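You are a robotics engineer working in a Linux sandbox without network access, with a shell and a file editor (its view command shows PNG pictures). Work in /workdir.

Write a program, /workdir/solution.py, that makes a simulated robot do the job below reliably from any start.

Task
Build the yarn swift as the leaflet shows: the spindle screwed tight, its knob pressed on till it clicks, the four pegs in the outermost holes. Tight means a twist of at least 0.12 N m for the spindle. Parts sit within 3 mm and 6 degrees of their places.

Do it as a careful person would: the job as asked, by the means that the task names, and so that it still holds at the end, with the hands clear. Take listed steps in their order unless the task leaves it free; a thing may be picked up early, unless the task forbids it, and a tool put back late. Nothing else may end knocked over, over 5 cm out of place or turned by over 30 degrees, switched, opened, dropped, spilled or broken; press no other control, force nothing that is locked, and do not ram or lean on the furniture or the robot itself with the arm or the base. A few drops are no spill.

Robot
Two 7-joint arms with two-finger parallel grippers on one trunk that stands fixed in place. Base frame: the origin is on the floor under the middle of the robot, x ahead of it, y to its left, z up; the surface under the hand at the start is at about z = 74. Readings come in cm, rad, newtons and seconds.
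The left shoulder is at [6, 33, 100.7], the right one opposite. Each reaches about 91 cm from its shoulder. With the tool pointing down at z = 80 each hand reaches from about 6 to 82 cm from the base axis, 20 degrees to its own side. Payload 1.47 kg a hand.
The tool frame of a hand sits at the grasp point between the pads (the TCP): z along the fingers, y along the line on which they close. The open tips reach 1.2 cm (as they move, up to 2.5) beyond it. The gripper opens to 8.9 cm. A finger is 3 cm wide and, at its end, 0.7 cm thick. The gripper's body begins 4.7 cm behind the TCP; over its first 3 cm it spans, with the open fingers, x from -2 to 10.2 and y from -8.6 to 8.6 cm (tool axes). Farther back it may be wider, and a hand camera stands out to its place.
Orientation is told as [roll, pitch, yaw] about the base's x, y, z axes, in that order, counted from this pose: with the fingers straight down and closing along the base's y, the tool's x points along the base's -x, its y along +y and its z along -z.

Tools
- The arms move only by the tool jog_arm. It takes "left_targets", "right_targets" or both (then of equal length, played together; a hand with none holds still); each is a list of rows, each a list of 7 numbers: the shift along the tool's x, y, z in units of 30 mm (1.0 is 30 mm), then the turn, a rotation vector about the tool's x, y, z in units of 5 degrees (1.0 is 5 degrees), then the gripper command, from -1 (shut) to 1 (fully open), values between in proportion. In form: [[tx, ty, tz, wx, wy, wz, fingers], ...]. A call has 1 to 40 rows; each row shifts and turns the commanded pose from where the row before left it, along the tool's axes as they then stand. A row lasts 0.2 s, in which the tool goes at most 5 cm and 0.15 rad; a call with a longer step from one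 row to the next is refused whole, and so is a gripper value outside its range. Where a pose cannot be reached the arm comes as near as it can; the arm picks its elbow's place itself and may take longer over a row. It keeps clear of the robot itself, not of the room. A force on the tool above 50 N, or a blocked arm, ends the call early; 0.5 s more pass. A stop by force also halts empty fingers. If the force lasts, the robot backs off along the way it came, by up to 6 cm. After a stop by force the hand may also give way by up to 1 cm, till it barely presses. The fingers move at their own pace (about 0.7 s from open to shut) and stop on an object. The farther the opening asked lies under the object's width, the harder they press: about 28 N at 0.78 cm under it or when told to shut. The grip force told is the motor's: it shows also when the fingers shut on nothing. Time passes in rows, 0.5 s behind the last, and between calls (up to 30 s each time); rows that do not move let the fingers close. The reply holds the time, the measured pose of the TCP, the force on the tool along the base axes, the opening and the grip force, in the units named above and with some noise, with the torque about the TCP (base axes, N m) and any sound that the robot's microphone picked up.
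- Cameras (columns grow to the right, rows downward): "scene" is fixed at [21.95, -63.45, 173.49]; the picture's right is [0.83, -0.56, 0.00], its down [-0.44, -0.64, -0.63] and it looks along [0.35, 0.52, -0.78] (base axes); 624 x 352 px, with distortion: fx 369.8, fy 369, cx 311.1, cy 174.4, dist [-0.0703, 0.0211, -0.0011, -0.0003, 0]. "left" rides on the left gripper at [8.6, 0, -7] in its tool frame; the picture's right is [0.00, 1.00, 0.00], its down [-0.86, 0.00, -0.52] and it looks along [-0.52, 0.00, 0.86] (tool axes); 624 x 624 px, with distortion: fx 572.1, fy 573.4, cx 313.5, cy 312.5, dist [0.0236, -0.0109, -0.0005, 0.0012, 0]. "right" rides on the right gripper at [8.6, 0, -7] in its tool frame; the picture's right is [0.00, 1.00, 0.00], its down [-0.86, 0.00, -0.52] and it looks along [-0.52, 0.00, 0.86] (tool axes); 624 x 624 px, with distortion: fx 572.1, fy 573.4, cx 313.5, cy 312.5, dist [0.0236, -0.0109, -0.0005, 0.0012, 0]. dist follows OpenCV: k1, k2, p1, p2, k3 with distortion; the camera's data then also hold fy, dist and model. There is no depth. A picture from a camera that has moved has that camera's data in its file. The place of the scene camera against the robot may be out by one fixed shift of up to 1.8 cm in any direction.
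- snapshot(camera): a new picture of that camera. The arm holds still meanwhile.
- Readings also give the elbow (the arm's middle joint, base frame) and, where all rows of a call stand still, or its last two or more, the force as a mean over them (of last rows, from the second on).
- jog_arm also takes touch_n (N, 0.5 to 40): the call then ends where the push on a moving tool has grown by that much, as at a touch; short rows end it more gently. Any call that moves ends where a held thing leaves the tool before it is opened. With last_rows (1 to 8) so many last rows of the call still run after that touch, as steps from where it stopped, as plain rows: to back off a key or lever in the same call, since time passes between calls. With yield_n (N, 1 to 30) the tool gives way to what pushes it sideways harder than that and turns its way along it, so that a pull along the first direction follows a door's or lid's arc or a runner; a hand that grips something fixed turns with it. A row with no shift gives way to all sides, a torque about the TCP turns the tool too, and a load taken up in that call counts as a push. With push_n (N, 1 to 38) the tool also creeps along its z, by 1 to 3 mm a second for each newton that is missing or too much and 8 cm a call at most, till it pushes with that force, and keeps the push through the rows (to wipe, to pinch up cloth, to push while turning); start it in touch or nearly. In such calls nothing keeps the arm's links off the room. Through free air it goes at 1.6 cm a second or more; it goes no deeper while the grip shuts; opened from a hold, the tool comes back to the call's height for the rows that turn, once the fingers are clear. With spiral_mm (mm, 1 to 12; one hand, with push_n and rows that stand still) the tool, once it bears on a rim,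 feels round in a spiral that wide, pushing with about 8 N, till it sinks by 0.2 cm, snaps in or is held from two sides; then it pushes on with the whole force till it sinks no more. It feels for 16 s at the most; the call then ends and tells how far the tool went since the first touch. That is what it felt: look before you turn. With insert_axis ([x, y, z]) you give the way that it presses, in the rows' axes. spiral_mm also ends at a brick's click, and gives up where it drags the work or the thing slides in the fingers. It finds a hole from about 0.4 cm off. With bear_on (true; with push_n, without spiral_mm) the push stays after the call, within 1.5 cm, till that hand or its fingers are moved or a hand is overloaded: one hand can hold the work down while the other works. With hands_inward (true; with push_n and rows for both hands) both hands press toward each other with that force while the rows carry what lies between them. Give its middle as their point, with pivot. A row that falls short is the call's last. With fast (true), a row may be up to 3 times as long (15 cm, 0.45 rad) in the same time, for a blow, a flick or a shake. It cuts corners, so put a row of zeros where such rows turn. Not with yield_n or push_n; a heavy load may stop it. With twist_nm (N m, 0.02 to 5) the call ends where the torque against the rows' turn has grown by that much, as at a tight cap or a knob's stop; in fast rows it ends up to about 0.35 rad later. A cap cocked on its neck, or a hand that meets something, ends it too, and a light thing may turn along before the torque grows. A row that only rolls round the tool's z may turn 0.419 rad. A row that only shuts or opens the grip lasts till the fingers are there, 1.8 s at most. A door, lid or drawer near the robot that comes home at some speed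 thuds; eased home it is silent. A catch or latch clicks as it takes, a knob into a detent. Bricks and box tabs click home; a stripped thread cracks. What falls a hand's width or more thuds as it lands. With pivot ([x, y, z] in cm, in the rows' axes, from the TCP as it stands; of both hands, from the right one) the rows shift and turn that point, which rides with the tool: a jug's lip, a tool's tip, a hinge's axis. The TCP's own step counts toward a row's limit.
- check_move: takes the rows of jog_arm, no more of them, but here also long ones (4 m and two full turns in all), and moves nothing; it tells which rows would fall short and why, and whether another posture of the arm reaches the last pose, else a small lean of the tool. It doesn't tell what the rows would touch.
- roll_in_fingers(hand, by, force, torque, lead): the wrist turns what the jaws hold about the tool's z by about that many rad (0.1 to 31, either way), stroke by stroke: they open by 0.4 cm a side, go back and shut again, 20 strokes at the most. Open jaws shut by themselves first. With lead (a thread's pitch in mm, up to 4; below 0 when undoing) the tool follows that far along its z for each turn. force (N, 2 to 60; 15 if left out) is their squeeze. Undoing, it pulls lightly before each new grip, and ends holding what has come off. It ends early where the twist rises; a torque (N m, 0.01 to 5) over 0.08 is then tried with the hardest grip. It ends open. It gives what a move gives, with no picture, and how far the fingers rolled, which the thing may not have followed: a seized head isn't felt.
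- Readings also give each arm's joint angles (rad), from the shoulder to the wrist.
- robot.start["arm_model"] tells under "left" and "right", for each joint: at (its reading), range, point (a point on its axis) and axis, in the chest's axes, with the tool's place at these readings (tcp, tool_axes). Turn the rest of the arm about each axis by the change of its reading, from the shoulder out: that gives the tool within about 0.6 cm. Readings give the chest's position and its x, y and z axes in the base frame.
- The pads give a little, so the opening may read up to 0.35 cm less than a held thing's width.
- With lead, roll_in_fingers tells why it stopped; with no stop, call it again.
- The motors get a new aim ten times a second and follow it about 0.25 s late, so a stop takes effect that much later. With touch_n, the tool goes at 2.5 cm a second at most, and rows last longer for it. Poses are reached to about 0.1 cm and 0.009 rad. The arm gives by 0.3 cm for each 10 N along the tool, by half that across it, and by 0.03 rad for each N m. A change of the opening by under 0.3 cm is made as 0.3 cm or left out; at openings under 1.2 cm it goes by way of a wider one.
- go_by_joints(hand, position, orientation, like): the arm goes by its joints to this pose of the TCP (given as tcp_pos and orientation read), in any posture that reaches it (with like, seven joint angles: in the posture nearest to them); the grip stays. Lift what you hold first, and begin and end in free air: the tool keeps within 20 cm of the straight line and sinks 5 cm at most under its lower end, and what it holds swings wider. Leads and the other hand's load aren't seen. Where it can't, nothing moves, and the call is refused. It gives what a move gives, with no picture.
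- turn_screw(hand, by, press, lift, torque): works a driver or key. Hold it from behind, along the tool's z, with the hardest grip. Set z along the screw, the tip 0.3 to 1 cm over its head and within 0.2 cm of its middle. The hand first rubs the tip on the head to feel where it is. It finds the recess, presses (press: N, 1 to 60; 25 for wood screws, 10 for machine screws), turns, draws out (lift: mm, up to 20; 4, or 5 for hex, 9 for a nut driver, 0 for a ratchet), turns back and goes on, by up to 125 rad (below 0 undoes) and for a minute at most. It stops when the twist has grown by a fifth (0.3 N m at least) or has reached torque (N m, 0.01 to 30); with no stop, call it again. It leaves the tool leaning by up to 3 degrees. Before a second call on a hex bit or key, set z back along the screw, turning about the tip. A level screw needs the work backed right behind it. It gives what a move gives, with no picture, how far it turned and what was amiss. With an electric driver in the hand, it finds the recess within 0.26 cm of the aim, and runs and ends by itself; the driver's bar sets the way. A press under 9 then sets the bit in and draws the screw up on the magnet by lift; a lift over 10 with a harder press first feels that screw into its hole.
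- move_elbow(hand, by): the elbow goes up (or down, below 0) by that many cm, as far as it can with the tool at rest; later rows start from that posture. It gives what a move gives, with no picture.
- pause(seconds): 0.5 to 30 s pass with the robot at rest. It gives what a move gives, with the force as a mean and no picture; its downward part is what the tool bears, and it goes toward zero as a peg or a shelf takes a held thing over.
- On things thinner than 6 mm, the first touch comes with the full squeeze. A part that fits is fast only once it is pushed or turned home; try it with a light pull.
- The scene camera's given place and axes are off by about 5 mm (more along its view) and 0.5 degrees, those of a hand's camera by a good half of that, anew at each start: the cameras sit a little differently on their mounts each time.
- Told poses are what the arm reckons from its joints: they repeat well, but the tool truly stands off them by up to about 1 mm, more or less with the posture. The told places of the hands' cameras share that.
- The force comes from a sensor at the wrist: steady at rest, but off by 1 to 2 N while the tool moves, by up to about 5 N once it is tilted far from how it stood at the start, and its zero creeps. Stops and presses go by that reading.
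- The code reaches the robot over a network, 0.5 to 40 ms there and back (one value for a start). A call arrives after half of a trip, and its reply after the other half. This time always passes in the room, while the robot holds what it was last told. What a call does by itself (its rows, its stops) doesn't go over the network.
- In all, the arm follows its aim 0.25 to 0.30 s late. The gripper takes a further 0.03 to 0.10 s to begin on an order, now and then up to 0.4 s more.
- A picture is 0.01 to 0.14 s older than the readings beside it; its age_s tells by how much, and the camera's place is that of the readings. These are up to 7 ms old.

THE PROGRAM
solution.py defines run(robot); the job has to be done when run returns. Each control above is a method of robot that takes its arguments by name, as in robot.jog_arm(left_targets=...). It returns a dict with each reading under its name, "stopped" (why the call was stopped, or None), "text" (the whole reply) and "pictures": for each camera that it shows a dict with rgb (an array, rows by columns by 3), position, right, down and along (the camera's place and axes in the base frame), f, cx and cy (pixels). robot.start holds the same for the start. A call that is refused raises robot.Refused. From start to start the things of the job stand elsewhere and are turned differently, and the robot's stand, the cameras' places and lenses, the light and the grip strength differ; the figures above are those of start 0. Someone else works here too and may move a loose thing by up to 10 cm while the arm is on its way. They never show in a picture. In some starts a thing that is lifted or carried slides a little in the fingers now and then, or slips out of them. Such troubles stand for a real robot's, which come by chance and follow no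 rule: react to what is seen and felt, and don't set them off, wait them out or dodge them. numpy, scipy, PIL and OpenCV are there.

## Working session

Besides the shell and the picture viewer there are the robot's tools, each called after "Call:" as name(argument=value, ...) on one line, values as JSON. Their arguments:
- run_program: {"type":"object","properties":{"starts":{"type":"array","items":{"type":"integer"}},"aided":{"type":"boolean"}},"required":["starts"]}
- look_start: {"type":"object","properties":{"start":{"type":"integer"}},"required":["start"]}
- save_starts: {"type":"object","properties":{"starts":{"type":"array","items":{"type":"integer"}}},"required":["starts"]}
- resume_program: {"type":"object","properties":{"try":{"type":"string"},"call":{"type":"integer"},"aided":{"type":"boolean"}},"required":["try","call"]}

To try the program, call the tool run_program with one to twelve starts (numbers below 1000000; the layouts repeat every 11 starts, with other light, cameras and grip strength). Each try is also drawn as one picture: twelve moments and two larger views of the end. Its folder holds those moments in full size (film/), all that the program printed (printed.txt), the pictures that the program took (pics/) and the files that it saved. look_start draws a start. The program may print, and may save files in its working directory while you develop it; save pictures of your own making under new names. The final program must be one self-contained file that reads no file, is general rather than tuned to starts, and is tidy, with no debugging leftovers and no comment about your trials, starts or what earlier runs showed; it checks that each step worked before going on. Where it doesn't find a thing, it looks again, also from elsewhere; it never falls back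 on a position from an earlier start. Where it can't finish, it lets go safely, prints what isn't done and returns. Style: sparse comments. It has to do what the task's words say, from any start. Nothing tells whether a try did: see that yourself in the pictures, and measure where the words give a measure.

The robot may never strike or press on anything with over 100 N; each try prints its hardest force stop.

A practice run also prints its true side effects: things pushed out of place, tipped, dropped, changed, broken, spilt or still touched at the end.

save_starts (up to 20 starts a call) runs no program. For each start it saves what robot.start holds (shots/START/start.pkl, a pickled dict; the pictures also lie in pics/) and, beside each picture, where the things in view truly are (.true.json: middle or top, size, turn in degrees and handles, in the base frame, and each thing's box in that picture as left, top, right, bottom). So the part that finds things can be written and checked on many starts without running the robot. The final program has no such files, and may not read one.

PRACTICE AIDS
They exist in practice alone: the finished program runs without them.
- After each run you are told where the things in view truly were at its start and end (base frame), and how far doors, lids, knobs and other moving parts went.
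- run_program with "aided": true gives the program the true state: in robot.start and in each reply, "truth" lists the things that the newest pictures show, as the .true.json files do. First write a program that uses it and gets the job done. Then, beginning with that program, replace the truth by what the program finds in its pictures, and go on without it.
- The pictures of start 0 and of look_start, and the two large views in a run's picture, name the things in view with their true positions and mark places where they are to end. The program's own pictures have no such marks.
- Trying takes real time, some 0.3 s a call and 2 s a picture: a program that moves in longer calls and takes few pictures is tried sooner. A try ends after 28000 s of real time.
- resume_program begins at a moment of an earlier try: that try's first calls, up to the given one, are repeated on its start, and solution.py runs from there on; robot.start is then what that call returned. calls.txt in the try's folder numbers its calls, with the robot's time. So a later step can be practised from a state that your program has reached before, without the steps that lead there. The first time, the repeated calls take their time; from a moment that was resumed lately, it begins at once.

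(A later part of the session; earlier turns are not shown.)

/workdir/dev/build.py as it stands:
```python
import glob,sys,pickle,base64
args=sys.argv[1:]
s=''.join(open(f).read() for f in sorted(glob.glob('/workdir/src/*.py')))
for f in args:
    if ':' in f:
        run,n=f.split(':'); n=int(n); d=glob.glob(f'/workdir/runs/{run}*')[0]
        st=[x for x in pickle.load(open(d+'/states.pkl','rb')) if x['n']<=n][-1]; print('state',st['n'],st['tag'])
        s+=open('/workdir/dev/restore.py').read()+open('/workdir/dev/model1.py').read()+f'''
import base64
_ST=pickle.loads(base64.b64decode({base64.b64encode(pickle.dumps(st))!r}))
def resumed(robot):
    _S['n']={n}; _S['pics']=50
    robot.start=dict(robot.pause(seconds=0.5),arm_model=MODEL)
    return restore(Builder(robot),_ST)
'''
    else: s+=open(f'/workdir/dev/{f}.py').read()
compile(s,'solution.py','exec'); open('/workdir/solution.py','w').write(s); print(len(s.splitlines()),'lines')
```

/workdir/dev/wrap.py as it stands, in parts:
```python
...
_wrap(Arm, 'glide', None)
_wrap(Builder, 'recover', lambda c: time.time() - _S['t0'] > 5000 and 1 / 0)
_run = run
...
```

```bash
cd /workdir && cat src/i_job.py
```

```text
# ---------------------------------------------------------------- handling

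PROBES = [np.zeros(3)] + [radius * heading(i * np.pi / 3 + 3.5 * radius) for radius in (0.17, 0.32) for i in (0, 2, 4, 1, 3, 5)]
STOUT = ("washer", "blue arm", "white arm", "hub disc")


def liking(marks):
    """A cost for tool poses close to marked ones: (arm, pose, cost) each."""
    def favour(arm, p, R):
        return sum(cost * ((norm(p - pose.p) < 0.8) & (np.sum(R * pose.R, (1, 2)) > 2.975))
                   for other, pose, cost in marks if other is arm)
    return favour


def close(a, b):
    return a.gap(b) @ np.array([1, 8]) < 2.2


def sits(thing, station):
    off = thing.pose.p - station.pose.p
    if not station.entry:
        return thing.station is station
    return norm(off[:2]) < 0.5 and off[2] < 0.28 and angle(thing.pose.axis, station.pose.axis) < 6 * DEG


class Handler(Cell):
    """Picks parts up, sets them down, and clears up after what goes wrong."""

    def __init__(self, robot):
        super().__init__(robot)
        self.moving, self.patience = [], 20

    def insist(self, step):
        """Repeats a step until it tells that it is done."""
        for _ in range(14):
            try:
                self.recover()
                if step():
                    return
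            except Trouble as trouble:
                self.patience -= 1
                if self.patience < 0:
                    raise
                print(f"Trying again: {trouble}.")
        raise Trouble("a step failed time and again")

    def recover(self):
        """Empties the hands and finds what is lost."""
        for arm in self.arms:
            if arm.held:
                self.leave(arm, self.refuge(arm))
        self.search()

    def refuge(self, arm):
        """Where the held part can be put down; if the fingers reach past it, from a little above the table."""
        spots = waypoints(arm.held, self.things)
        for lift in 0, 0.5, 1.2, 2.5:
            stations = [Station(spot.support, spot.local.moved(lift * Z), spot.entry, spot.cost) for spot in spots
                        if not lift or spot.support.kind == "board"]
            costs = [self.stance(arm, station)[0] + station.cost + 3 * (station.entry > 0) for station in stations]
            if np.isfinite(min(costs, default=np.inf)):
                return stations[np.argmin(costs)]
        raise Trouble(f"there is no place to put the {arm.held.kind} down")

    def approach(self, arm, tool, width, focus=None):
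        hover = tool.back(HOVER)
        self.inspect(arm, [self.beside(arm, hover, width + SPARE), hover], width + SPARE, focus)

    def grip(self, arm, tool, width, kind):
        """Closes in from the hover pose and shuts the fingers."""
        if abs(arm.opening - width - SPARE) > 0.05:
            arm.fingers(width + SPARE)
        arm.settle(tool.back(HOVER), 0.08)
        for _ in range(2):
            if arm.feel(tool, 3.5):
                if norm(arm.pose.p - tool.p) > 0.4:
                    arm.run(line(arm.pose, tool.back(HOVER)))
                    raise Trouble(f"the fingers met something on their way to the {kind}")
                arm.run([arm.pose.moved(0.1 * Z)])
                break
            if norm(arm.pose.p - tool.p) < 0.08:
                break
        arm.span = width
        arm.fingers(0)
        if abs(arm.read("width") - width) > 0.2 + 0.05 * width:
            self.release(arm)
            raise Trouble(f"the fingers did not close on the {kind} as planned")

    def release(self, arm):
        arm.held = None
        arm.fingers(arm.span + SPARE)
        arm.run(line(arm.pose, arm.pose.back(HOVER), 1.0))

    def take(self, route, failed):
        """Picks the part up; returns the arm and the station to bring it to, or None if it has to be planned anew."""
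        thing, looked = route.thing, []
        if thing.kind == "knob" and not thing.entry:
            self.examine(thing)
        for _ in range(5):
            if self.lost or any(sits(thing, goal) for goal in route.goals):
                return None
            choice = route.first_move(liking(failed + looked))
            if choice is None:
                return self.unblock(route)
            arm, tool, grip, station = choice
            width = route.grips.widths[grip]
            if looked and looked[0][0] is arm and close(looked[0][1], tool):
                break
            self.approach(arm, tool, width, thing)
            looked = [(arm, tool, -1.5)]
        else:
            raise Trouble(f"the {thing.kind} does not keep still")
        failed.append((arm, tool, 1.5))
        self.grip(arm, tool, width, thing.kind)
        arm.held, arm.hold = thing, route.grips.poses[grip].inv().moved(arm.pose.local(tool.p) * [1, 0, 1])
        entry, origin, thing.entry, thing.station = thing.entry, thing.station, 0.0, None
        if arm.feel(arm.pose.moved((entry + 2.5) * Z), 8, 0.5):
            arm.feel(tool)
            thing.entry, thing.station = entry, origin
            self.release(arm)
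            raise Trouble(f"the {thing.kind} does not come free")
        return arm, station

    def stance(self, arm, station, favour=None):
        """The cost and the tool's pose for setting the held part down at the station."""
        grips = Grips([arm.hold.inv()], [arm.span], [0])
        stances = Stances([arm], arm.held, grips, station.pose, station.entry, self.things, favour, ease=0.2)
        return stances.costs[0, 0], stances.tool(0, 0)

    def aim(self, arm, station):
        """Brings the held part over the station; returns the tool's pose that seats it, by close pictures."""
        thing, looked, above = arm.held, [], (station.entry + 1.0) * Z
        for _ in range(5):
            cost, tool = self.stance(arm, station, liking(looked))
            if not np.isfinite(cost) or self.in_the_way(thing.at(station.pose), 0.1):
                raise Trouble(f"there is no room to set the {thing.kind} down")
            if looked and close(looked[0][1], tool):
                return tool
            try:
                views = self.inspect(arm, [self.beside(arm, tool.moved(above), None), tool.moved(above)])
            except Moved:
                looked = []
                continue
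            if thing.shape.round and station.support.kind != "board" and station.support not in self.base:
                self.correct(arm, views, [station.support], (6, 4, 3), station.mouth)
            looked = [(arm, tool, -3.0)]
        raise Trouble(f"the {thing.kind}'s place does not keep still")

    def leave(self, arm, station):
        """Sets the held part down at the station and looks whether it stays there."""
        thing = arm.held
        for count in (4, 7) if thing.kind == "knob" else (4, 7, 13):
            seat = self.aim(arm, station)
            if self.insert(arm, seat, station, PROBES[:count if station.entry and thing.kind not in STOUT else 1]):
                thing.station, thing.entry = station, station.entry
                self.release(arm)
                self.inspect(arm, [arm.pose], focus=thing)
                return
        raise Trouble(f"the {thing.kind} does not go in")

    def insert(self, arm, seat, station, probes):
        """Lowers the held part to its seat; where it bears on a rim, feels for the hole around that place."""
        lower = self.ease_in if station.support in self.rotor and arm.held.kind not in STOUT else self.push_in
        rim = station.entry
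        for probe in probes:
            arm.settle(seat.moved(probe + (rim + 0.35) * Z))
            if lower(arm, seat.moved(probe), station.entry):
                return True
            left = arm.pose.p[2] - seat.p[2]
            rim = max(left, station.entry)
            arm.run(line(arm.pose, arm.pose.moved((rim + 0.35 - left) * Z), 0.3), still=2)
        return False

    @staticmethod
    def push_in(arm, seat, entry):
        def left():
            return arm.pose.p[2] - seat.p[2]

        mouth = seat.moved(max(entry - 0.35, 0) * Z)
        arm.follow(line(arm.pose, mouth, 0.13) + line(mouth, seat.moved(-0.15 * Z), 0.25), touch_n=3)
        if entry and arm.held.kind in STOUT:
            for _ in range(3):
                before = left()
                if before > 0.25:
                    arm.feel(arm.pose.moved(-(before + 0.1) * Z), 6, 0.2)
                if left() > max(before - 0.15, 0.35):
                    arm.follow([], 3, push_n=4, spiral_mm=3, insert_axis=(-Z @ arm.pose.R).tolist())
                    break
        elif 0.25 < left() < entry - 0.2:
            arm.feel(arm.pose.moved(-(left() + 0.1) * Z), 6, 0.15)
        return left() < (max(0.25, 0.3 * entry) if entry else 0.6)

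    @staticmethod
    def ease_in(arm, seat, entry):
        """Stops just short of the seat: the least push rocks the rotor, which flips pegs out as it drops back."""
        unloaded = arm.read("contact_force")[2]
        for left in min(entry, 0.75), 0.6, 0.45, 0.3:
            touched = arm.follow(line(arm.pose, seat.moved(left * Z), 0.15), still=3, touch_n=3)
            if touched or arm.read("contact_force")[2] > unloaded + 1.1:
                return False
        return True

    def in_the_way(self, ghost, margin):
        return [thing for thing in self.free if thing not in self.moving and footprint_gap(ghost, thing) < margin and
                thing.pose(thing.shape.points)[:, 2].max() > ghost.pose(ghost.shape.points)[:, 2].min() - 0.3]

    def bring(self, thing, goals):
        """Moves a part until the pictures show it at one of the goals."""
        routes, failed = [], []

        def step():
            if any(sits(thing, goal) or goal.support in self.lost + self.free for goal in goals):
                return True
            if len(goals) == 1:
                self.clear(thing, goals[0])
            route = routes.pop() if routes else Route(self.arms, thing, goals, self.things)
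            taken = self.take(route, failed)
            if taken:
                self.leave(*taken)
                routes.append(route)
            return False

        self.moving.append(thing)
        try:
            self.insist(step)
        finally:
            self.moving.remove(thing)

    def park(self, thing):
        self.bring(thing, waypoints(thing, self.things))

    def clear(self, part, goal):
        """Parks the parts that are where this one is to go, or that it would put out of reach."""
        ghost, others = part.at(goal.pose), self.but(part)
        for thing in self.free:
            if thing in self.moving or footprint_gap(ghost, thing) > 6:
                continue
            if part.shape.round:
                hinders = thing in self.in_the_way(ghost, 0.5)
            else:
                grips = grips_of(thing.kind)
                now, then = ((Stances(self.arms, thing, grips, thing.pose, thing.entry, room).costs + grips.costs).min()
                             for room in (others, others + [ghost]))
                hinders = footprint_gap(ghost, thing) < 0.7 or then > now + 2
            if hinders:
                self.park(thing)

    def unblock(self, route):
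        """Moves aside a part that keeps the hands from the route's part."""
        thing, ends = route.thing, [route.thing, route.thing.at(route.goals[0].pose)]
        neighbours = sorted((other for other in self.free if other not in self.moving),
                            key=lambda other: min(footprint_gap(end, other) for end in ends))
        for count in range(1, min(len(neighbours), 4) + 1):
            for aside in [neighbours[count - 1:count], neighbours[:count]][:count]:
                if Route(self.arms, thing, route.goals, self.but(*aside)).first_move():
                    return self.park(aside[-1])
        self.refute(thing)
        raise Trouble(f"no way was found to handle the {thing.kind}")


# ---------------------------------------------------------------- the job

class Builder(Handler):
    def __init__(self, robot):
        super().__init__(robot)
        foot, blue, white, cross_foot, *self.pegs, washer, hub_disc, knob, crank_grip, spindle, crank_pin = self.parts
        self.spindle, self.knob, self.facing = spindle, knob, None
        self.places = {
            cross_foot: Station(foot, level([0, 0, 0], np.pi / 2), 2.4),
            spindle: Station(foot, Pose([0, 0, 0.4]), 2.0),
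            washer: Station(spindle, Pose([0, 0, 3.2]), 4.5),
            blue: Station(spindle, level([0, 0, 3.97], np.pi / 4), 3.7),
            white: Station(blue, level([0, 0, 0], -np.pi / 2), 3.7),
            hub_disc: Station(spindle, Pose([0, 0, 5.77]), 1.9),
            knob: Station(spindle, Pose([0, 0, 6.7]), 1.0),
            **{peg: Station(bar, Pose([side * PEG_HOLE, 0, 0.3]), 1.5)
               for peg, (bar, side) in zip(self.pegs, [(white, -1), (white, 1), (blue, 1), (blue, -1)])},
            crank_pin: Station(white, Pose([CRANK_HOLE, 0, 0.3]), 1.5),
            crank_grip: Station(crank_pin, Pose([0, 0, 2.1]), 4.1),
        }

    @property
    def missing(self):
        return [thing for thing in self.places if thing not in self.base + self.rotor]

    @property
    def clicked(self):
        return max(self.heard.rfind("snap"), self.heard.rfind("click")) > self.heard.rfind("pop")

    def build(self):
        self.survey()
        if np.sin(self.foot.pose.yaw) > 0:
            self.foot.pose = self.foot.pose @ level([0, 0, 0], np.pi)
        self.facing = self.foot.pose.yaw
        self.assemble()

    def assemble(self):
        for _ in range(3):
            while self.missing:
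                self.mount(self.missing[0])
                if self.knob in self.base and not self.clicked:
                    self.base.remove(self.knob)
            self.insist(self.true_up)
            if not self.missing:
                return
        raise Trouble("parts keep leaving their places")

    def mount(self, thing):
        if thing is self.spindle:
            self.insist(self.tighten)
        elif thing is self.knob:
            self.heard = ""
            self.insist(self.press)
        else:
            thing = self.easiest_peg(thing) if thing in self.pegs else thing
            self.bring(thing, [self.places[thing]])
        for arm in self.arms:
            arm.balked.clear()
        place = self.places[thing]
        if place.support in self.base + self.rotor:
            thing.station, thing.pose = place, place.pose
            (self.rotor if thing.kind == "blue arm" or place.support in self.rotor else self.base).append(thing)

    def easiest_peg(self, first):
        """Gives the first peg's hole to the free peg that is easiest to bring there."""
        def effort(peg):
            direct = Route(self.arms, peg, [self.places[first]], self.things, direct=True)
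            direct.first_move()
            return min(direct.cost, FAIR + HOP) + 0.01 * norm(peg.middle - self.places[first].mouth)

        best = min((peg for peg in self.pegs if peg in self.free), key=effort, default=first)
        self.places[first], self.places[best] = self.places[best], self.places[first]
        return best

    def tighten(self):
        """Runs the spindle down by its collar, stroke by stroke, and proves the twist with a slow last stroke."""
        def collar(yaw):
            return Pose(self.foot.pose.p + 5.35 * Z, tool_axes(outward + np.pi + yaw))

        def stroke(count, step, twist):
            arm.settle(collar(2.1), 0.06)
            arm.fingers(0)
            if abs(arm.read("width") - 3.0) > 0.35:
                arm.fingers(4.6)
                raise Trouble("the fingers did not close on the spindle's collar")
            path = [arm.pose @ level([0, 0, 0], step * max(i, 0)) for i in range(-3, count + 1)]
            stopped = arm.follow(path, push_n=7, twist_nm=twist)
            arm.fingers(4.6)
            arm.run([collar(yaw) for yaw in np.linspace(wrap(arm.pose.yaw - collar(0).yaw), 2.1, 16)])
            return "torque" in (stopped or "")

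        spindle, seat, arm = self.spindle, self.places[self.spindle], self.nearest_arm
        fresh = spindle.station is not seat
        if fresh:
            self.bring(spindle, [Station(self.foot, Pose([0, 0, 1.15]), 1.25)])
        outward = np.arctan2(*(self.foot.pose.p - arm.chain.shoulder)[1::-1])
        hover = collar(2.1).back(HOVER)
        self.inspect(arm, [self.beside(arm, hover, 4.6), hover], 4.6, spindle)
        if self.lost or not close(hover, collar(2.1).back(HOVER)):
            return False
        arm.settle(collar(2.1).back(HOVER), 0.08)
        if arm.feel(collar(2.1)):
            raise Trouble("the fingers met something on their way to the collar")
        spindle.station = seat
        snug = any(stroke(*((14, 0.3) if fresh and i < 5 else (35, 0.12)), 0.09) for i in range(12))
        tight = snug and stroke(36, 0.0175, 0.19)
        arm.run(line(arm.pose, collar(2.1).back(HOVER)))
        self.inspect(arm, [self.beside(arm, hover, 4.6), hover], 4.6, spindle)
        if not (tight and spindle in self.things and sits(spindle, seat)):
            raise Trouble("the spindle is not yet tight on its seat")
        return True

    def press(self):
        """Sets the knob on the spindle's tip and presses it with the shut fingertips until it clicks."""
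        knob, seat = self.knob, self.places[self.knob]
        self.bring(knob, [Station(self.spindle, Pose([0, 0, 6.85]), 0.85)])
        grips = Grips([Pose([0, 0, 2.3 + finger_reach(0)], tool_axes(0))], [0.0], [0])
        stances = Stances(self.arms, knob, grips, seat.pose, 1.0, self.things)
        best, hub = np.argmin(stances.costs[:, 0]), seat.pose.p
        arm, tool = self.arms[best], stances.tool(best, 0)
        self.inspect(arm, [tool.back(3)], 0.0, knob)
        if self.lost:
            return False
        tool = tool.moved(seat.pose.p - hub)
        arm.settle(tool.back(1.2), 0.08)
        if not arm.feel(tool.back(-0.3), 3, 0.25):
            arm.run(line(arm.pose, tool.back(HOVER)))
            raise Trouble("the knob is not under the fingertips")
        for force in 16, 24, 32, 38:
            if not self.clicked:
                arm.follow([], 10, push_n=force, yield_n=2)
        arm.follow(line(arm.pose, arm.pose.back(HOVER)))
        arm.run(line(arm.pose, tool.back(HOVER)))
        if not self.clicked:
            raise Trouble("the knob did not click")
        return True

    def true_up(self):
        """Looks the swift over: takes back what has left its place, and turns base and rotor as the leaflet shows."""
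        views = [view.shaded() for view in self.overview(self.nearest_arm)]
        for thing in self.rotor[2:]:
            before = thing.pose
            if showing(views, thing, self.things) and not (self.on_station(thing, views) > LIKELY and sits(thing, thing.station)):
                self.lose(thing)
            thing.pose = before
        if self.missing:
            return True
        blue, cross_foot = self.rotor[0], self.base[1]
        for group, bar, off, most in ((self.base + self.rotor, cross_foot, self.foot.pose.yaw - self.facing, 5 * DEG),
                                      (self.rotor, blue, blue.pose.yaw - self.places[blue].pose.yaw, 4 * DEG)):
            if abs(wrap(off)) > most and self.swivel(group, bar, -wrap(off)):
                return False
        return True

    def swivel(self, group, bar, by):
        """Turns the base or the rotor about the spindle by one of its bars, if that can be gripped."""
        grips = grips_of(bar.kind)
        stances = Stances(self.arms, bar, grips, bar.pose, 0.0, self.things)
        costs = stances.costs + grips.costs
        best, grip = np.unravel_index(np.argmin(costs), costs.shape)
        if not np.isfinite(costs.min()):
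            return False
        arm, hold = self.arms[best], bar.pose.inv() @ stances.tool(best, grip)
        self.approach(arm, bar.pose @ hold, grips.widths[grip])
        self.grip(arm, bar.pose @ hold, grips.widths[grip], bar.kind)
        start, hub, by = arm.pose, self.foot.pose.p, np.clip(by, -0.5, 0.5)
        arm.follow([start.turned(turn(Z * yaw), hub) for yaw in np.linspace(0, by, int(abs(by) / 0.03) + 3)], touch_n=10)
        move(group, Pose().turned(turn(Z * wrap(arm.pose.yaw - start.yaw)), hub))
        self.release(arm)
        return True

    def withdraw(self):
        """Puts down what the hands hold and takes them out of the way."""
        for arm in self.arms:
            with contextlib.suppress(Trouble):
                if arm.held:
                    self.recover()
            with contextlib.suppress(Trouble):
                if arm.held:
                    arm.feel(arm.pose.moved(-25 * Z), 3)
                    self.release(arm)
        with contextlib.suppress(Trouble):
            self.make_way_for(None)


def run(robot):
    builder = Builder(robot)
    try:
        builder.build()
        print("The yarn swift is built.")
    except Trouble as trouble:
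        undone = ", ".join(thing.kind for thing in builder.missing) or "the last look at the swift"
        print(f"Stopped: {trouble}. Not done: {undone}.")
    builder.withdraw()
```

```bash
cd /workdir && sed -i 's/> 5000 and/> 9000 and/' dev/wrap.py && python3 dev/build.py wrap
```

```text
2182 lines
```

Call:
run_program(starts=[26,27,28,29,30,31,32,35], aided=true)

```text
start 26: the program ran to its end; ended at 886 s after 453 calls; force stops 0; side effects: none; picture: runs/028_start26/film.png
truly, at the start (base frame, cm): cross foot middle [62.5, 30.0, 76.1], turned -90.0 degrees; glide washer middle [69.9, -18.3, 75.3], turned -22.0 degrees; blue swift arm middle [52.5, 24.5, 75.8], turned -90.0 degrees; white swift arm middle [43.2, -21.9, 75.4], turned 71.0 degrees; hub disc middle [81.2, -31.9, 75.3], turned 7.0 degrees; skein peg middle [70.6, -9.6, 79.7], turned -134.0 degrees; skein peg middle [64.5, -24.1, 80.3], turned 148.0 degrees; skein peg middle [82.6, -25.9, 78.8], turned -44.0 degrees; skein peg middle [75.6, -39.5, 78.8], turned 20.0 degrees; crank pin middle [68.0, 28.5, 78.0], turned 124.0 degrees; crank grip middle [78.8, 27.5, 76.7], turned -41.0 degrees; spindle middle [77.5, -0.1, 76.2], turned 144.0 degrees; spindle knob middle [68.7, -28.5, 76.1], turned -86.0 degrees; swift foot middle [65.0, 2.0, 76.1], turned -90.0 degrees; swift work board middle [65.0, 2.0, 75.4], turned -90.0 degrees
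truly, at the end (base frame, cm): cross foot middle [64.9, 2.0, 76.1], turned 0.0 degrees; blue swift arm middle [65.0, 2.0, 80.2], turned -45.0 degrees; white swift arm middle [65.0, 2.0, 80.2], turned -135.0 degrees; hub disc middle [65.0, 1.9, 81.5], turned 26.0 degrees; skein peg middle [75.9, 13.0, 84.3], turned -128.0 degrees; skein peg middle [54.1, -9.0, 84.3], turned 160.0 degrees; skein peg middle [54.0, 12.9, 84.3], turned 3.0 degrees; skein peg middle [76.0, -8.9, 84.3], turned 40.0 degrees; crank pin middle [60.8, -2.2, 82.6], turned 98.0 degrees; crank grip middle [60.8, -2.2, 83.7], turned -67.0 degrees; spindle knob middle [65.0, 2.0, 83.2], turned -42.0 degrees
The yarn swift is built.
calls 453 real 1707 cpu 106

start 27: the program ran to its end; ended at 1196 s after 529 calls; force stops 0; side effects: none; picture: runs/028_start27/film.png
truly, at the start (base frame, cm): cross foot middle [62.5, 40.0, 76.1], turned -90.0 degrees; glide washer middle [71.0, 7.9, 75.3], turned -9.0 degrees; blue swift arm middle [52.5, 34.5, 75.8], turned -90.0 degrees; white swift arm middle [49.2, -12.8, 75.8], turned -114.0 degrees; skein peg middle [78.0, 19.6, 79.7], turned 52.0 degrees; skein peg middle [60.6, -28.7, 79.7], turned 124.0 degrees; skein peg middle [77.5, -34.2, 75.1], turned 11.0 degrees; crank pin middle [81.0, 52.0, 78.0], turned -172.0 degrees; crank grip middle [68.6, 49.8, 76.7], turned -146.0 degrees; spindle middle [71.7, 20.1, 76.1], turned -21.0 degrees; swift foot middle [65.0, 12.0, 76.1], turned -90.0 degrees; swift work board middle [65.0, 12.0, 75.4], turned -90.0 degrees
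truly, at the end (base frame, cm): cross foot middle [64.9, 12.0, 76.1], turned -177.0 degrees; blue swift arm middle [64.8, 12.0, 80.2], turned 137.0 degrees; white swift arm middle [64.8, 12.0, 80.2], turned -132.0 degrees; hub disc middle [64.8, 12.0, 81.5], turned -80.0 degrees; skein peg middle [75.2, 23.4, 84.3], turned 63.0 degrees; skein peg middle [54.4, 0.5, 84.3], turned 152.0 degrees; skein peg middle [53.5, 22.6, 84.3], turned -152.0 degrees; skein peg middle [81.9, -2.0, 75.9], turned -164.0 degrees; crank pin middle [81.0, 52.0, 78.0], turned -172.0 degrees; spindle knob middle [64.9, 12.0, 83.2], turned -45.0 degrees
Trying again: the peg left the fingers.
Trying again: no way was found to handle the peg.
Trying again: no way was found to handle the peg.
Trying again: no way was found to handle the peg.
Trying again: no way was found to handle the peg.
Trying again: no way was found to handle the peg.
Trying again: no way was found to handle the peg.
Trying again: no way was found to handle the peg.
Trying again: no way was found to handle the peg.
Trying again: no way was found to handle the peg.
Trying again: no way was found to handle the peg.
Trying again: no way was found to handle the peg.
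Trying again: no way was found to handle the peg.
Trying again: no way was found to handle the peg.
Stopped: a step failed time and again. Not done: peg, crank pin, crank grip.
calls 529 real 2052 cpu 144

start 28: the program ran to its end; ended at 1112 s after 537 calls; force stops 0; side effects: none; picture: runs/028_start28/film.png
truly, at the start (base frame, cm): cross foot middle [62.5, 25.0, 76.1], turned -90.0 degrees; glide washer middle [72.6, 4.0, 75.3], turned 91.0 degrees; blue swift arm middle [52.5, 19.5, 75.8], turned -90.0 degrees; white swift arm middle [57.2, -42.4, 75.8], turned -95.0 degrees; hub disc middle [70.6, -28.0, 75.3], turned -9.0 degrees; skein peg middle [74.3, -3.1, 79.7], turned 101.0 degrees; skein peg middle [64.8, -23.3, 76.2], turned -13.0 degrees; skein peg middle [81.6, -27.3, 79.7], turned 1.0 degrees; skein peg middle [82.6, -43.4, 78.8], turned -15.0 degrees; crank pin middle [73.0, 40.3, 77.1], turned -8.0 degrees; crank grip middle [66.7, 27.7, 76.7], turned -175.0 degrees; spindle middle [72.6, -9.5, 76.1], turned -64.0 degrees; spindle knob middle [66.9, -42.2, 76.1], turned 17.0 degrees; swift foot middle [65.0, -3.0, 76.1], turned -90.0 degrees; swift work board middle [65.0, -3.0, 75.4], turned -90.0 degrees
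truly, at the end (base frame, cm): cross foot middle [65.1, -2.3, 76.1], turned -179.0 degrees; blue swift arm middle [65.3, -2.3, 80.2], turned -45.0 degrees; white swift arm middle [65.2, -2.3, 80.2], turned -135.0 degrees; hub disc middle [65.2, -2.3, 81.5], turned 28.0 degrees; skein peg middle [76.1, 8.7, 84.3], turned 93.0 degrees; skein peg middle [54.2, 8.6, 84.3], turned -149.0 degrees; skein peg middle [54.3, -13.3, 84.3], turned 61.0 degrees; skein peg middle [76.3, -13.2, 84.3], turned 76.0 degrees; crank pin middle [61.0, -6.6, 82.6], turned -44.0 degrees; crank grip middle [61.1, -6.6, 83.7], turned 150.0 degrees; spindle knob middle [65.2, -2.3, 83.2], turned 58.0 degrees
Trying again: the knob left the fingers.
Trying again: the peg left the fingers.
The yarn swift is built.
calls 537 real 2077 cpu 132

start 29: the program ran to its end; ended at 3086 s after 1337 calls; force stops 0; side effects: none; picture: runs/028_start29/film.png
truly, at the start (base frame, cm): cross foot middle [66.7, 53.1, 76.0], turned -138.0 degrees; glide washer middle [61.6, -4.1, 75.8], turned 147.0 degrees; blue swift arm middle [52.5, 34.5, 75.8], turned -90.0 degrees; white swift arm middle [52.5, -10.5, 75.8], turned -90.0 degrees; hub disc middle [81.9, -25.3, 75.3], turned 146.0 degrees; skein peg middle [73.6, -2.2, 79.7], turned -179.0 degrees; skein peg middle [60.9, -19.1, 79.7], turned 11.0 degrees; skein peg middle [81.4, -18.1, 79.7], turned 100.0 degrees; skein peg middle [71.4, -16.3, 79.7], turned -10.0 degrees; crank pin middle [67.4, 36.0, 78.0], turned 155.0 degrees; crank grip middle [72.1, 37.3, 76.7], turned -74.0 degrees; spindle middle [69.8, 29.4, 76.2], turned -97.0 degrees; spindle knob middle [63.8, -27.6, 76.1], turned -7.0 degrees;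 swift foot middle [65.0, 12.0, 76.1], turned -90.0 degrees; swift work board middle [65.0, 12.0, 75.4], turned -90.0 degrees
truly, at the end (base frame, cm): cross foot middle [65.2, 12.2, 76.1], turned 180.0 degrees; blue swift arm middle [65.3, 12.2, 80.2], turned 133.0 degrees; white swift arm middle [65.3, 12.2, 80.2], turned -136.0 degrees; hub disc middle [65.2, 12.2, 81.5], turned 157.0 degrees; skein peg middle [54.1, 1.4, 84.3], turned 26.0 degrees; skein peg middle [54.6, 23.5, 84.3], turned -149.0 degrees; crank grip middle [61.0, 8.0, 83.7], turned -101.0 degrees; spindle knob middle [65.3, 12.2, 83.2], turned 34.0 degrees
Trying again: no way was found to handle the peg.
Trying again: no way was found to handle the peg.
Trying again: no way was found to handle the peg.
Trying again: no way was found to handle the peg.
Trying again: the peg is nowhere to be seen.
Trying again: the peg is nowhere to be seen.
Trying again: the peg is nowhere to be seen.
Trying again: the peg is nowhere to be seen.
Trying again: the peg is nowhere to be seen.
Trying again: the peg is nowhere to be seen.
Trying again: the peg is nowhere to be seen.
Stopped: a step failed time and again. Not done: peg.
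calls 1337 real 4447 cpu 381

start 30: the program ran to its end; ended at 865 s after 437 calls; force stops 0; side effects: none; picture: runs/028_start30/film.png
truly, at the start (base frame, cm): cross foot middle [62.5, 40.0, 76.1], turned -90.0 degrees; glide washer middle [72.3, 6.4, 75.3], turned -111.0 degrees; blue swift arm middle [52.5, 34.5, 75.8], turned -90.0 degrees; white swift arm middle [48.4, -12.2, 75.8], turned 94.0 degrees; hub disc middle [80.7, -25.0, 75.3], turned 133.0 degrees; skein peg middle [69.1, -1.7, 77.0], turned -10.0 degrees; skein peg middle [70.6, -14.9, 79.7], turned -85.0 degrees; skein peg middle [83.0, -18.3, 78.8], turned -52.0 degrees; skein peg middle [71.2, -23.0, 79.7], turned 120.0 degrees; crank pin middle [69.7, 52.3, 78.0], turned 108.0 degrees; crank grip middle [70.4, 44.0, 76.7], turned -47.0 degrees; spindle middle [71.7, 29.1, 76.1], turned -133.0 degrees; spindle knob middle [79.2, -12.1, 76.1], turned 137.0 degrees; swift foot middle [65.0, 12.0, 76.1], turned -90.0 degrees; swift work board middle [65.0, 12.0, 75.4], turned -90.0 degrees
truly, at the end (base frame, cm): cross foot middle [64.9, 11.8, 76.1], turned -179.0 degrees; blue swift arm middle [64.9, 11.8, 80.2], turned 138.0 degrees; white swift arm middle [64.9, 11.8, 80.2], turned -131.0 degrees; hub disc middle [64.9, 11.8, 81.5], turned 147.0 degrees; skein peg middle [54.8, 0.1, 84.3], turned -150.0 degrees; skein peg middle [75.1, 23.5, 84.3], turned -84.0 degrees; skein peg middle [76.5, 1.5, 84.3], turned -37.0 degrees; skein peg middle [53.3, 22.2, 84.3], turned 158.0 degrees; crank pin middle [61.0, 7.3, 82.6], turned 68.0 degrees; crank grip middle [61.0, 7.3, 83.7], turned -94.0 degrees; spindle knob middle [64.9, 11.8, 83.2], turned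 171.0 degrees
The yarn swift is built.
calls 437 real 1688 cpu 98

start 31: the program ran to its end; ended at 4453 s after 1643 calls; force stops 0; side effects: none; picture: runs/028_start31/film.png
truly, at the start (base frame, cm): cross foot middle [62.5, 25.0, 76.1], turned -90.0 degrees; glide washer middle [69.0, -20.5, 75.3], turned 114.0 degrees; blue swift arm middle [52.5, 19.5, 75.8], turned -90.0 degrees; white swift arm middle [48.4, -28.5, 75.8], turned -56.0 degrees; hub disc middle [82.3, -30.6, 75.2], turned -140.0 degrees; skein peg middle [75.2, 3.9, 79.7], turned 154.0 degrees; skein peg middle [62.0, -34.1, 79.7], turned -82.0 degrees; skein peg middle [79.2, -37.9, 79.7], turned -93.0 degrees; skein peg middle [70.7, -40.6, 79.7], turned -159.0 degrees; crank pin middle [77.3, 35.4, 78.0], turned 174.0 degrees; crank grip middle [68.7, 27.0, 76.7], turned 67.0 degrees; spindle middle [69.5, 12.3, 76.1], turned 106.0 degrees; spindle knob middle [71.3, -27.1, 76.1], turned 19.0 degrees; swift foot middle [65.0, -3.0, 76.1], turned -90.0 degrees; swift work board middle [65.0, -3.0, 75.4], turned -90.0 degrees
truly, at the end (base frame, cm): white swift arm middle [65.1, -3.0, 80.2], turned -137.0 degrees; skein peg middle [53.6, -13.5, 84.3], turned 135.0 degrees; crank pin middle [61.0, -10.5, 77.0], turned -136.0 degrees; crank grip middle [61.9, -10.4, 77.7], turned 115.0 degrees
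Trying again: the crank pin is nowhere to be seen.
Trying again: the crank pin is nowhere to be seen.
Trying again: the crank pin is nowhere to be seen.
Trying again: the crank pin is nowhere to be seen.
Trying again: the crank pin is nowhere to be seen.
Trying again: the crank pin is nowhere to be seen.
Trying again: the crank pin is nowhere to be seen.
Trying again: the crank pin is nowhere to be seen.
Trying again: the crank pin is nowhere to be seen.
Trying again: the crank pin is nowhere to be seen.
Trying again: the crank pin is nowhere to be seen.
Trying again: the crank pin is nowhere to be seen.
Trying again: the crank pin is nowhere to be seen.
Stopped: a step failed time and again. Not done: crank pin, crank grip.
calls 1643 real 5895 cpu 1049

start 32: the program ran to its end; ended at 1133 s after 592 calls; force stops 0; side effects: none; picture: runs/028_start32/film.png
truly, at the start (base frame, cm): cross foot middle [62.5, 35.0, 76.1], turned -90.0 degrees; glide washer middle [78.4, -2.6, 75.3], turned 71.0 degrees; blue swift arm middle [52.5, 29.5, 75.8], turned -90.0 degrees; white swift arm middle [52.5, -15.5, 75.8], turned -90.0 degrees; hub disc middle [65.4, -24.2, 75.3], turned 10.0 degrees; skein peg middle [69.8, -1.7, 79.7], turned -79.0 degrees; skein peg middle [71.7, -33.0, 79.7], turned -27.0 degrees; skein peg middle [70.3, -25.6, 79.7], turned -78.0 degrees; skein peg middle [64.1, -15.8, 79.7], turned -99.0 degrees; crank pin middle [72.1, 36.8, 78.0], turned -159.0 degrees; crank grip middle [70.0, 44.6, 76.7], turned 57.0 degrees; spindle middle [77.4, 22.4, 76.2], turned 140.0 degrees; spindle knob middle [68.2, -18.3, 76.1], turned 86.0 degrees; swift foot middle [65.0, 7.0, 76.1], turned -90.0 degrees; swift work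 board middle [65.0, 7.0, 75.4], turned -90.0 degrees
truly, at the end (base frame, cm): cross foot middle [65.0, 7.2, 76.1], turned 180.0 degrees; blue swift arm middle [65.1, 7.2, 80.2], turned -42.0 degrees; white swift arm middle [65.1, 7.2, 80.2], turned -132.0 degrees; hub disc middle [65.0, 7.2, 81.5], turned 147.0 degrees; skein peg middle [53.6, 17.6, 84.3], turned 33.0 degrees; skein peg middle [76.7, -3.0, 84.3], turned 1.0 degrees; skein peg middle [54.7, -4.3, 84.3], turned 61.0 degrees; skein peg middle [75.5, 18.7, 84.3], turned -59.0 degrees; crank pin middle [61.0, 2.8, 82.6], turned 164.0 degrees; crank grip middle [61.1, 2.9, 83.7], turned 9.0 degrees; spindle knob middle [65.1, 7.2, 83.2], turned 26.0 degrees
Trying again: the hub disc left the fingers.
Trying again: the peg left the fingers.
Trying again: there is no room to set the peg down.
Trying again: the peg left the fingers.
The yarn swift is built.
calls 592 real 2081 cpu 126

start 35: the program ran to its end; ended at 963 s after 481 calls; force stops 0; side effects: none; picture: runs/028_start35/film.png
truly, at the start (base frame, cm): cross foot middle [62.3, 31.7, 76.1], turned 101.0 degrees; glide washer middle [74.4, -11.0, 75.3], turned -132.0 degrees; blue swift arm middle [52.5, 19.5, 75.8], turned -90.0 degrees; white swift arm middle [56.5, -43.9, 75.7], turned 85.0 degrees; hub disc middle [65.4, -41.7, 75.3], turned -39.0 degrees; skein peg middle [65.4, 11.6, 79.7], turned -93.0 degrees; skein peg middle [80.7, -44.8, 78.8], turned -120.0 degrees; skein peg middle [64.4, -36.2, 79.7], turned -141.0 degrees; skein peg middle [87.5, -33.4, 75.1], turned 115.0 degrees; crank pin middle [70.4, 29.2, 78.0], turned -114.0 degrees; crank grip middle [81.2, 25.6, 76.7], turned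 38.0 degrees; spindle middle [73.8, 11.8, 76.1], turned -106.0 degrees; spindle knob middle [68.4, -26.3, 76.1], turned -174.0 degrees; swift foot middle [65.0, -3.0, 76.1], turned -90.0 degrees
truly, at the end (base frame, cm): cross foot middle [65.1, -3.0, 76.1], turned -179.0 degrees; blue swift arm middle [65.1, -2.9, 80.2], turned -43.0 degrees; white swift arm middle [65.1, -2.9, 80.2], turned -133.0 degrees; hub disc middle [65.1, -3.0, 81.5], turned 36.0 degrees; skein peg middle [75.7, 8.4, 84.3], turned -83.0 degrees; skein peg middle [76.4, -13.5, 84.3], turned -103.0 degrees; skein peg middle [54.5, -14.2, 84.3], turned -131.0 degrees; skein peg middle [53.7, 7.7, 84.3], turned 44.0 degrees; crank pin middle [61.0, -7.3, 82.6], turned -136.0 degrees; crank grip middle [60.9, -7.3, 83.7], turned 7.0 degrees; spindle knob middle [65.1, -3.0, 83.2], turned -146.0 degrees
The yarn swift is built.
calls 481 real 1830 cpu 112
```

```bash
cd /workdir && python3 dev/sum.py 028 | cut -c1-420
```

```text
== 028_start26
 cross_foot#39 spindle#39 spindle#105tttttttTT washer#193 blue_arm#215 white_arm#236 hub_disc#260 knob#279! peg#313/4 peg#337/4 peg#360/4 peg#381/4 crank_pin#402/4 crank_grip#427/4
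#63 LOSE spindle [42.39 2.09 75.35]
#63 FOUND spindle [42.16 2.38 75.29] tilt 103 q0.65
#285 EXAMINED [ 68.57 -28.54 76.04] |err [-0.13 -0.04 -0.06] tilt 0.0/0
#452 trued True foot [64.82 1.99 74.89] -90.0 facing -90.0 rotor -44.8 []
#453 1707s END pics 103 cpu 106
== 028_start27
 cross_foot#39 washer#39 spindle#82vtttttttTT washer#190 blue_arm#211 white_arm#231 hub_disc#251s knob#273! peg#309/4 peg#335/4 peg#359/4 peg#381
#117 494s   hold spindle mid [-0.    0.01  0.2 ] origin [-0.02  0.02  0.22] rot [-0.2 -0.4  0.2] q0.59  |err [ 0.08 -0.02 -0.12] tilt 0.3/0
#263 1092s   hold hub disc mid [-0.09 -0.01 -0.18] origin [-0.09 -0.01 -0.18] rot [0.1 0.5 0.1] q0.57  |err [ 0.   -0.06 -0.  ] tilt 0.4/2
#265 1097s   hold hub disc mid [-0.31  0.    0.36] origin [-0.37  0.    0.34] rot [ 0.  -8.3 -0. ] q0.76  |err [-0.12 -0.06 -0.41] tilt 8.1/2
#279 EXAMINED [ 70.1 -22.54 76.04] |err [-0.1 0.06 -0.06] tilt 0.0/0
#423 NOT IN off [ 0.07 -0.14 1.72]
#424 LOSE peg [ 71.42 -10.42 91.35]
#424 TROUBLE in glide : the peg left the fingers
#432 FOUND peg [81.93 -1.88 75.91] tilt 94 q0.83
#432 LOSE peg [81.93 -1.88 75.91]
#432 TROUBLE in take : no way was found to handle the peg
#440 FOUND peg [81.95 -1.94 75.91] tilt 94 q0.82
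#440 LOSE peg [81.95 -1.94 75.91]
#440 TROUBLE in take : no way was found to handle the peg
#448 FOUND peg [81.95 -1.91 75.91] tilt 94 q0.83
#448 LOSE peg [81.95 -1.91 75.91]
#448 TROUBLE in take : no way was found to handle the peg
#456 FOUND peg [81.95 -1.89 75.92] tilt 94 q0.83
#456 LOSE peg [81.95 -1.89 75.92]
#456 TROUBLE in take : no way was found to handle the peg
#464 FOUND peg [81.96 -1.88 75.91] tilt 94 q0.82
#464 LOSE peg [81.96 -1.88 75.91]
#464 TROUBLE in take : no way was found to handle the peg
#472 FOUND peg [81.97 -1.88 75.93] tilt 94 q0.83
#472 LOSE peg [81.97 -1.88 75.93]
#472 TROUBLE in take : no way was found to handle the peg
#480 FOUND peg [81.97 -1.88 75.92] tilt 94 q0.84
#480 LOSE peg [81.97 -1.88 75.92]
#480 TROUBLE in take : no way was found to handle the peg
#488 FOUND peg [81.97 -1.89 75.92] tilt 94 q0.84
#488 LOSE peg [81.97 -1.89 75.92]
#488 TROUBLE in take : no way was found to handle the peg
#496 FOUND peg [81.99 -1.87 75.9 ] tilt 94 q0.83
#496 LOSE peg [81.99 -1.87 75.9 ]
#496 TROUBLE in take : no way was found to handle the peg
#504 FOUND peg [81.98 -1.87 75.91] tilt 93 q0.83
#504 LOSE peg [81.98 -1.87 75.91]
#504 TROUBLE in take : no way was found to handle the peg
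#512 FOUND peg [81.98 -1.88 75.92] tilt 94 q0.84
#512 LOSE peg [81.98 -1.88 75.92]
#512 TROUBLE in take : no way was found to handle the peg
#520 FOUND peg [81.98 -1.87 75.91] tilt 94 q0.83
#520 LOSE peg [81.98 -1.87 75.91]
#520 TROUBLE in take : no way was found to handle the peg
#528 FOUND peg [81.98 -1.85 75.91] tilt 94 q0.81
#528 LOSE peg [81.98 -1.85 75.91]
== 028_start28
 cross_foot#39 peg#39 spindle#78tttttttTT washer#178s blue_arm#204 white_arm#227 hub_disc#248 knob#268! peg#324/4 peg#347/4 peg#372v/4 peg#454/4 crank_pin#478/4 crank_grip#506/4
#110 NOT IN off [-0. -0.14 1.65]
#274 EXAMINED [ 66.85 -42.16 76.06] |err [-0.05 0.04 -0.04] tilt 0.0/0
#283 TEXT heard: thud stopped in row 15 (right hand): the held thing left the tool; the commanded pose is now the measur
#283 LOSE knob [ 69.08 -28.58 86.89]
#283 TROUBLE in glide : the knob left the fingers
#289 FOUND knob [ 67.09 -22.13 76.04] tilt 0 q0.87
#295 EXAMINED [ 67.09 -22.12 76.34] |err [-0.11 0.08 0.24] tilt 0.0/0
#305 1363s   hold knob mid [-0.31  0.    0.39] origin [-0.31  0.    0.39] rot [-0.  -0.3 -0. ] q0.62  |err [-0.15 -0.15 -0.24] tilt 0.5/0
#376 LOSE peg [ 82.61 -43.36 78.79]
#408 FOUND peg [ 88.55 -43.18 75.09] tilt 92 q0.81
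#420 LOSE peg [38.01 -3.03 76.05]
#420 TROUBLE in glide : the peg left the fingers
#428 FOUND peg [29.15 -9.04 75.1 ] tilt 92 q0.68
#536 trued True foot [65.09 -2.33 74.9 ] -89.1 facing -89.9 rotor -44.6 []
#537 2077s END pics 131 cpu 132
== 028_start29
 cross_foot#39 spindle#63tttttttTT washer#144 blue_arm#166 white_arm#187 hub_disc#209 knob#234! peg#268/4 peg#293/6 peg#330/4 peg#354/4/6 crank_pin#488/4 crank_grip#514/4 peg#541v
#240 EXAMINED [ 63.81 -27.53 76.04] |err [ 0.01 0.07 -0.06] tilt 0.0/0
#364 1523s   hold peg mid [-0.88  0.    0.82] origin [-0.83 -0.01  0.86] rot [0.1 0.8 0. ] q0.58  |err [-0.19 -0.12 -1.18] tilt 1.2/0
#378 LOSE peg [54.44 23.13 84.61]
#385 FOUND peg [47.16 21.07 75.58] tilt 99 q0.63
#420 TEXT heard: thud
#422 NOT IN off [ 0.12 -0.19 1.72]
#463 NOT IN off [ 0.19 -0.09 1.81]
#541 LOSE peg [75.96 1.04 84.38]
#541 trued True foot [65.27 12.25 74.9 ] -90.0 facing -90.1 rotor -46.3 ['peg']
#568 FOUND peg [82.89 7.75 75.42] tilt 92 q0.42
#568 LOSE peg [82.89 7.75 75.42]
#568 TROUBLE in take : no way was found to handle the peg
#596 FOUND peg [82.87 -0.67 75.62] tilt 91 q0.42
#596 LOSE peg [82.87 -0.67 75.62]
#596 TROUBLE in take : no way was found to handle the peg
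#624 FOUND peg [81.77 6.07 80.79] tilt 99 q0.32
#628 LOSE peg [81.77 6.07 80.79]
#656 FOUND peg [81.65 10.53 80.91] tilt 98 q0.35
#661 LOSE peg [81.65 10.53 80.91]
#688 FOUND peg [82.82 11.85 75.87] tilt 92 q0.42
#688 LOSE peg [82.82 11.85 75.87]
#688 TROUBLE in take : no way was found to handle the peg
#716 FOUND peg [81.51 4.31 82.01] tilt 95 q0.31
#721 LOSE peg [81.51 4.31 82.01]
#748 FOUND peg [82.98 3.62 75.1 ] tilt 92 q0.35
#748 LOSE peg [82.98 3.62 75.1 ]
#748 TROUBLE in take : no way was found to handle the peg
#832 TROUBLE in recover : the peg is nowhere to be seen
#1336 TROUBLE in bring : a step failed time and again
#1337 4447s END pics 447 cpu 381
== 028_start30
 cross_foot#39 spindle#60vtttttttTT washer#167 blue_arm#189 white_arm#207 hub_disc#228 knob#250! peg#283/4 peg#305/6 peg#337/4 peg#357/4 crank_pin#382/4 crank_grip#408/4
#106 LOSE peg [68.97 -1.64 76.95]
#106 FOUND peg [68.06 -2.37 76. ] tilt 92 q0.59
#239 1094s   hold hub disc mid [-0.02  0.    0.16] origin [-0.04  0.    0.16] rot [-0.  -2.7 -0. ] q0.75  |err [-0.16 -0.03 -0.25] tilt 2.6/0
#258 EXAMINED [ 79.14 -12.14 76.04] |err [-0.06 -0.04 -0.06] tilt 0.0/0
#267 1160s   hold knob mid [-0.09  0.    0.21] origin [-0.08  0.    0.21] rot [-0.   0.3 -0. ] q0.66  |err [-0.24 -0.06 -0.28] tilt 0.1/1
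#436 trued True foot [64.83 11.79 74.9 ] -88.7 facing -90.0 rotor -41.8 []
#437 1688s END pics 98 cpu 98
== 028_start31
 cross_foot#39 spindle#59tttttttTT washer#142 blue_arm#161 white_arm#184 peg#184 hub_disc#231 knob#250! peg#282/4 peg#303/4 peg#326/4 peg#349/4 crank_pin#374/4 crank_grip#400/4 peg#429/4 peg#465/4 crank_pin#546
#219 973s   hold white arm mid [ 0.19 -0.01  0.24] origin [ 0.18 -0.01  0.24] rot [ 0.  -0.7 -0.1] q0.49  |err [ 0.03 -0.01  0.12] tilt 0.8/2 dyaw 0.6
#256 EXAMINED [ 71.23 -27.09 76.06] |err [-0.07 0.01 -0.04] tilt 0.0/0
#429 LOSE peg [ 53.96 -13.99 84.38]
#429 trued True foot [64.98 -3.1 74.91] -91.0 facing -89.9 rotor -45.3 ['peg']
#435 FOUND peg [ 50.77 -18.85 75.99] tilt 92 q0.77
#446 TEXT heard: thud
#465 LOSE peg [76.64 7.18 84.33]
#465 LOSE crank grip [60.51 -7.05 83.48]
#465 trued True foot [64.99 -3.07 74.91] -91.1 facing -89.9 rotor -48.2 ['peg', 'crank grip']
#473 LOSE crank pin [60.52 -7.06 82.68]
#493 FOUND peg [ 33.23 -20.38 75.1 ] tilt 92 q0.66
#493 FOUND crank pin [62.23 -8.71 80.04] tilt 5 q0.34
#501 LOSE crank pin [62.23 -8.71 80.04]
#521 FOUND crank grip [65.16 -9.26 79.16] tilt 103 q0.45
#521 FOUND crank pin [62.87 -8.63 81.78] tilt 5 q0.40
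#550 LOSE crank pin [62.87 -8.63 81.78]
#558 LOSE crank grip [65.16 -9.26 79.16]
#558 FOUND crank grip [ 61.84 -10.41 77.7 ] tilt 58 q0.70
#634 TROUBLE in recover : the crank pin is nowhere to be seen
#1642 TROUBLE in bring : a step failed time and again
#1643 5895s END pics 607 cpu 1049
== 028_start32
 cross_foot#39/2 spindle#67vtttttttTT washer#178 blue_arm#197 peg#197 white_arm#237 hub_disc#256 knob#292! peg#328/4 peg#355/4v/4 peg#428/4 peg#491/4 crank_pin#535/4 crank_grip#562/4
#71 LOSE spindle [77.46 22.36 76.18]
#71 FOUND spindle [77.8 22.86 76.21] tilt 103 q0.79
#87 LOSE spindle [42.42 7.14 75.25]
#87 FOUND spindle [42.22 7.43 75.29] tilt 103 q0.61
#99 435s   hold spindle mid [0.   0.02 0.31] origin [-0.01  0.05  0.32] rot [-0.3 -0.3  0.3] q0.67  |err [-0.04 -0.16 -0.09] tilt 0.7/2
#266 LOSE hub disc [ 65.28 -22.88 86.16]
#266 TROUBLE in glide : the hub disc left the fingers
#272 FOUND hub disc [ 64.67 -24.06 75.28] tilt 0 q0.77
#298 EXAMINED [ 68.06 -18.23 76.05] |err [-0.14 0.07 -0.05] tilt 0.0/0
#369 1467s   hold peg mid [-2.29  0.   -0.6 ] origin [-4.59  0.   -2.  ] rot [ -0.  -32.7  -0. ] q0.68  |err [-1.55 -1.93  0.25] tilt 32.8/4
#385 LOSE peg [54. 18.07 84.6 ]
#385 FOUND peg [58.89 18.68 76. ] tilt 92 q0.80
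#397 1549s   hold peg mid [-0.22  0.   -0.08] origin [-0.22  0.   -0.12] rot [-0.  -0.4  0. ] q0.63  |err [-0.09  0.02 -0.04] tilt 92.5/93
#407 LOSE peg [42.45 7.13 75.07]
#407 FOUND peg [42.41 6.46 75.1 ] tilt 92 q0.71
#417 1608s   hold peg mid [-0.27  0.    0.28] origin [-0.25 -0.01  0.35] rot [0.  0.8 0.1] q0.85  |err [ 0.11  0.07 -0.1 ] tilt 0.8/1
#436 LOSE peg [ 62.8 -15.1 90.85]
#436 TROUBLE in glide : the peg left the fingers
#442 FOUND peg [ 62.68 -22.15 76.36] tilt 97 q0.73
#453 TROUBLE in leave : there is no room to set the peg down
#453 REFUGE board [45.81 10.51 75.29]
#500 LOSE peg [ 71.6 -33. 87.82]
#500 TROUBLE in glide : the peg left the fingers
#506 FOUND peg [ 67.48 -37.57 75.09] tilt 92 q0.72
#591 trued True foot [64.98 7.27 74.88] -90.2 facing -90.1 rotor -41.7 []
#592 2081s END pics 137 cpu 126
== 028_start35
 cross_foot#39 spindle#59vtttttttTT washer#171 blue_arm#191 white_arm#215 hub_disc#235 knob#255! peg#287/4 peg#311/4 peg#337/4 peg#361v/4 crank_pin#410/4 crank_grip#435/4 crank_grip#468
#261 EXAMINED [ 68.36 -26.27 76.06] |err [-0.04 0.03 -0.04] tilt 0.0/0
#468 LOSE crank grip [60.92 -7.34 83.77]
#468 trued True foot [65.04 -2.97 74.9 ] -88.8 facing -89.9 rotor -43.2 ['crank grip']
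#476 FOUND crank grip [60.91 -7.39 83.67] tilt 1 q0.68
#480 trued True foot [65.03 -2.98 74.9 ] -88.8 facing -89.9 rotor -43.2 []
#481 1830s END pics 110 cpu 112
```

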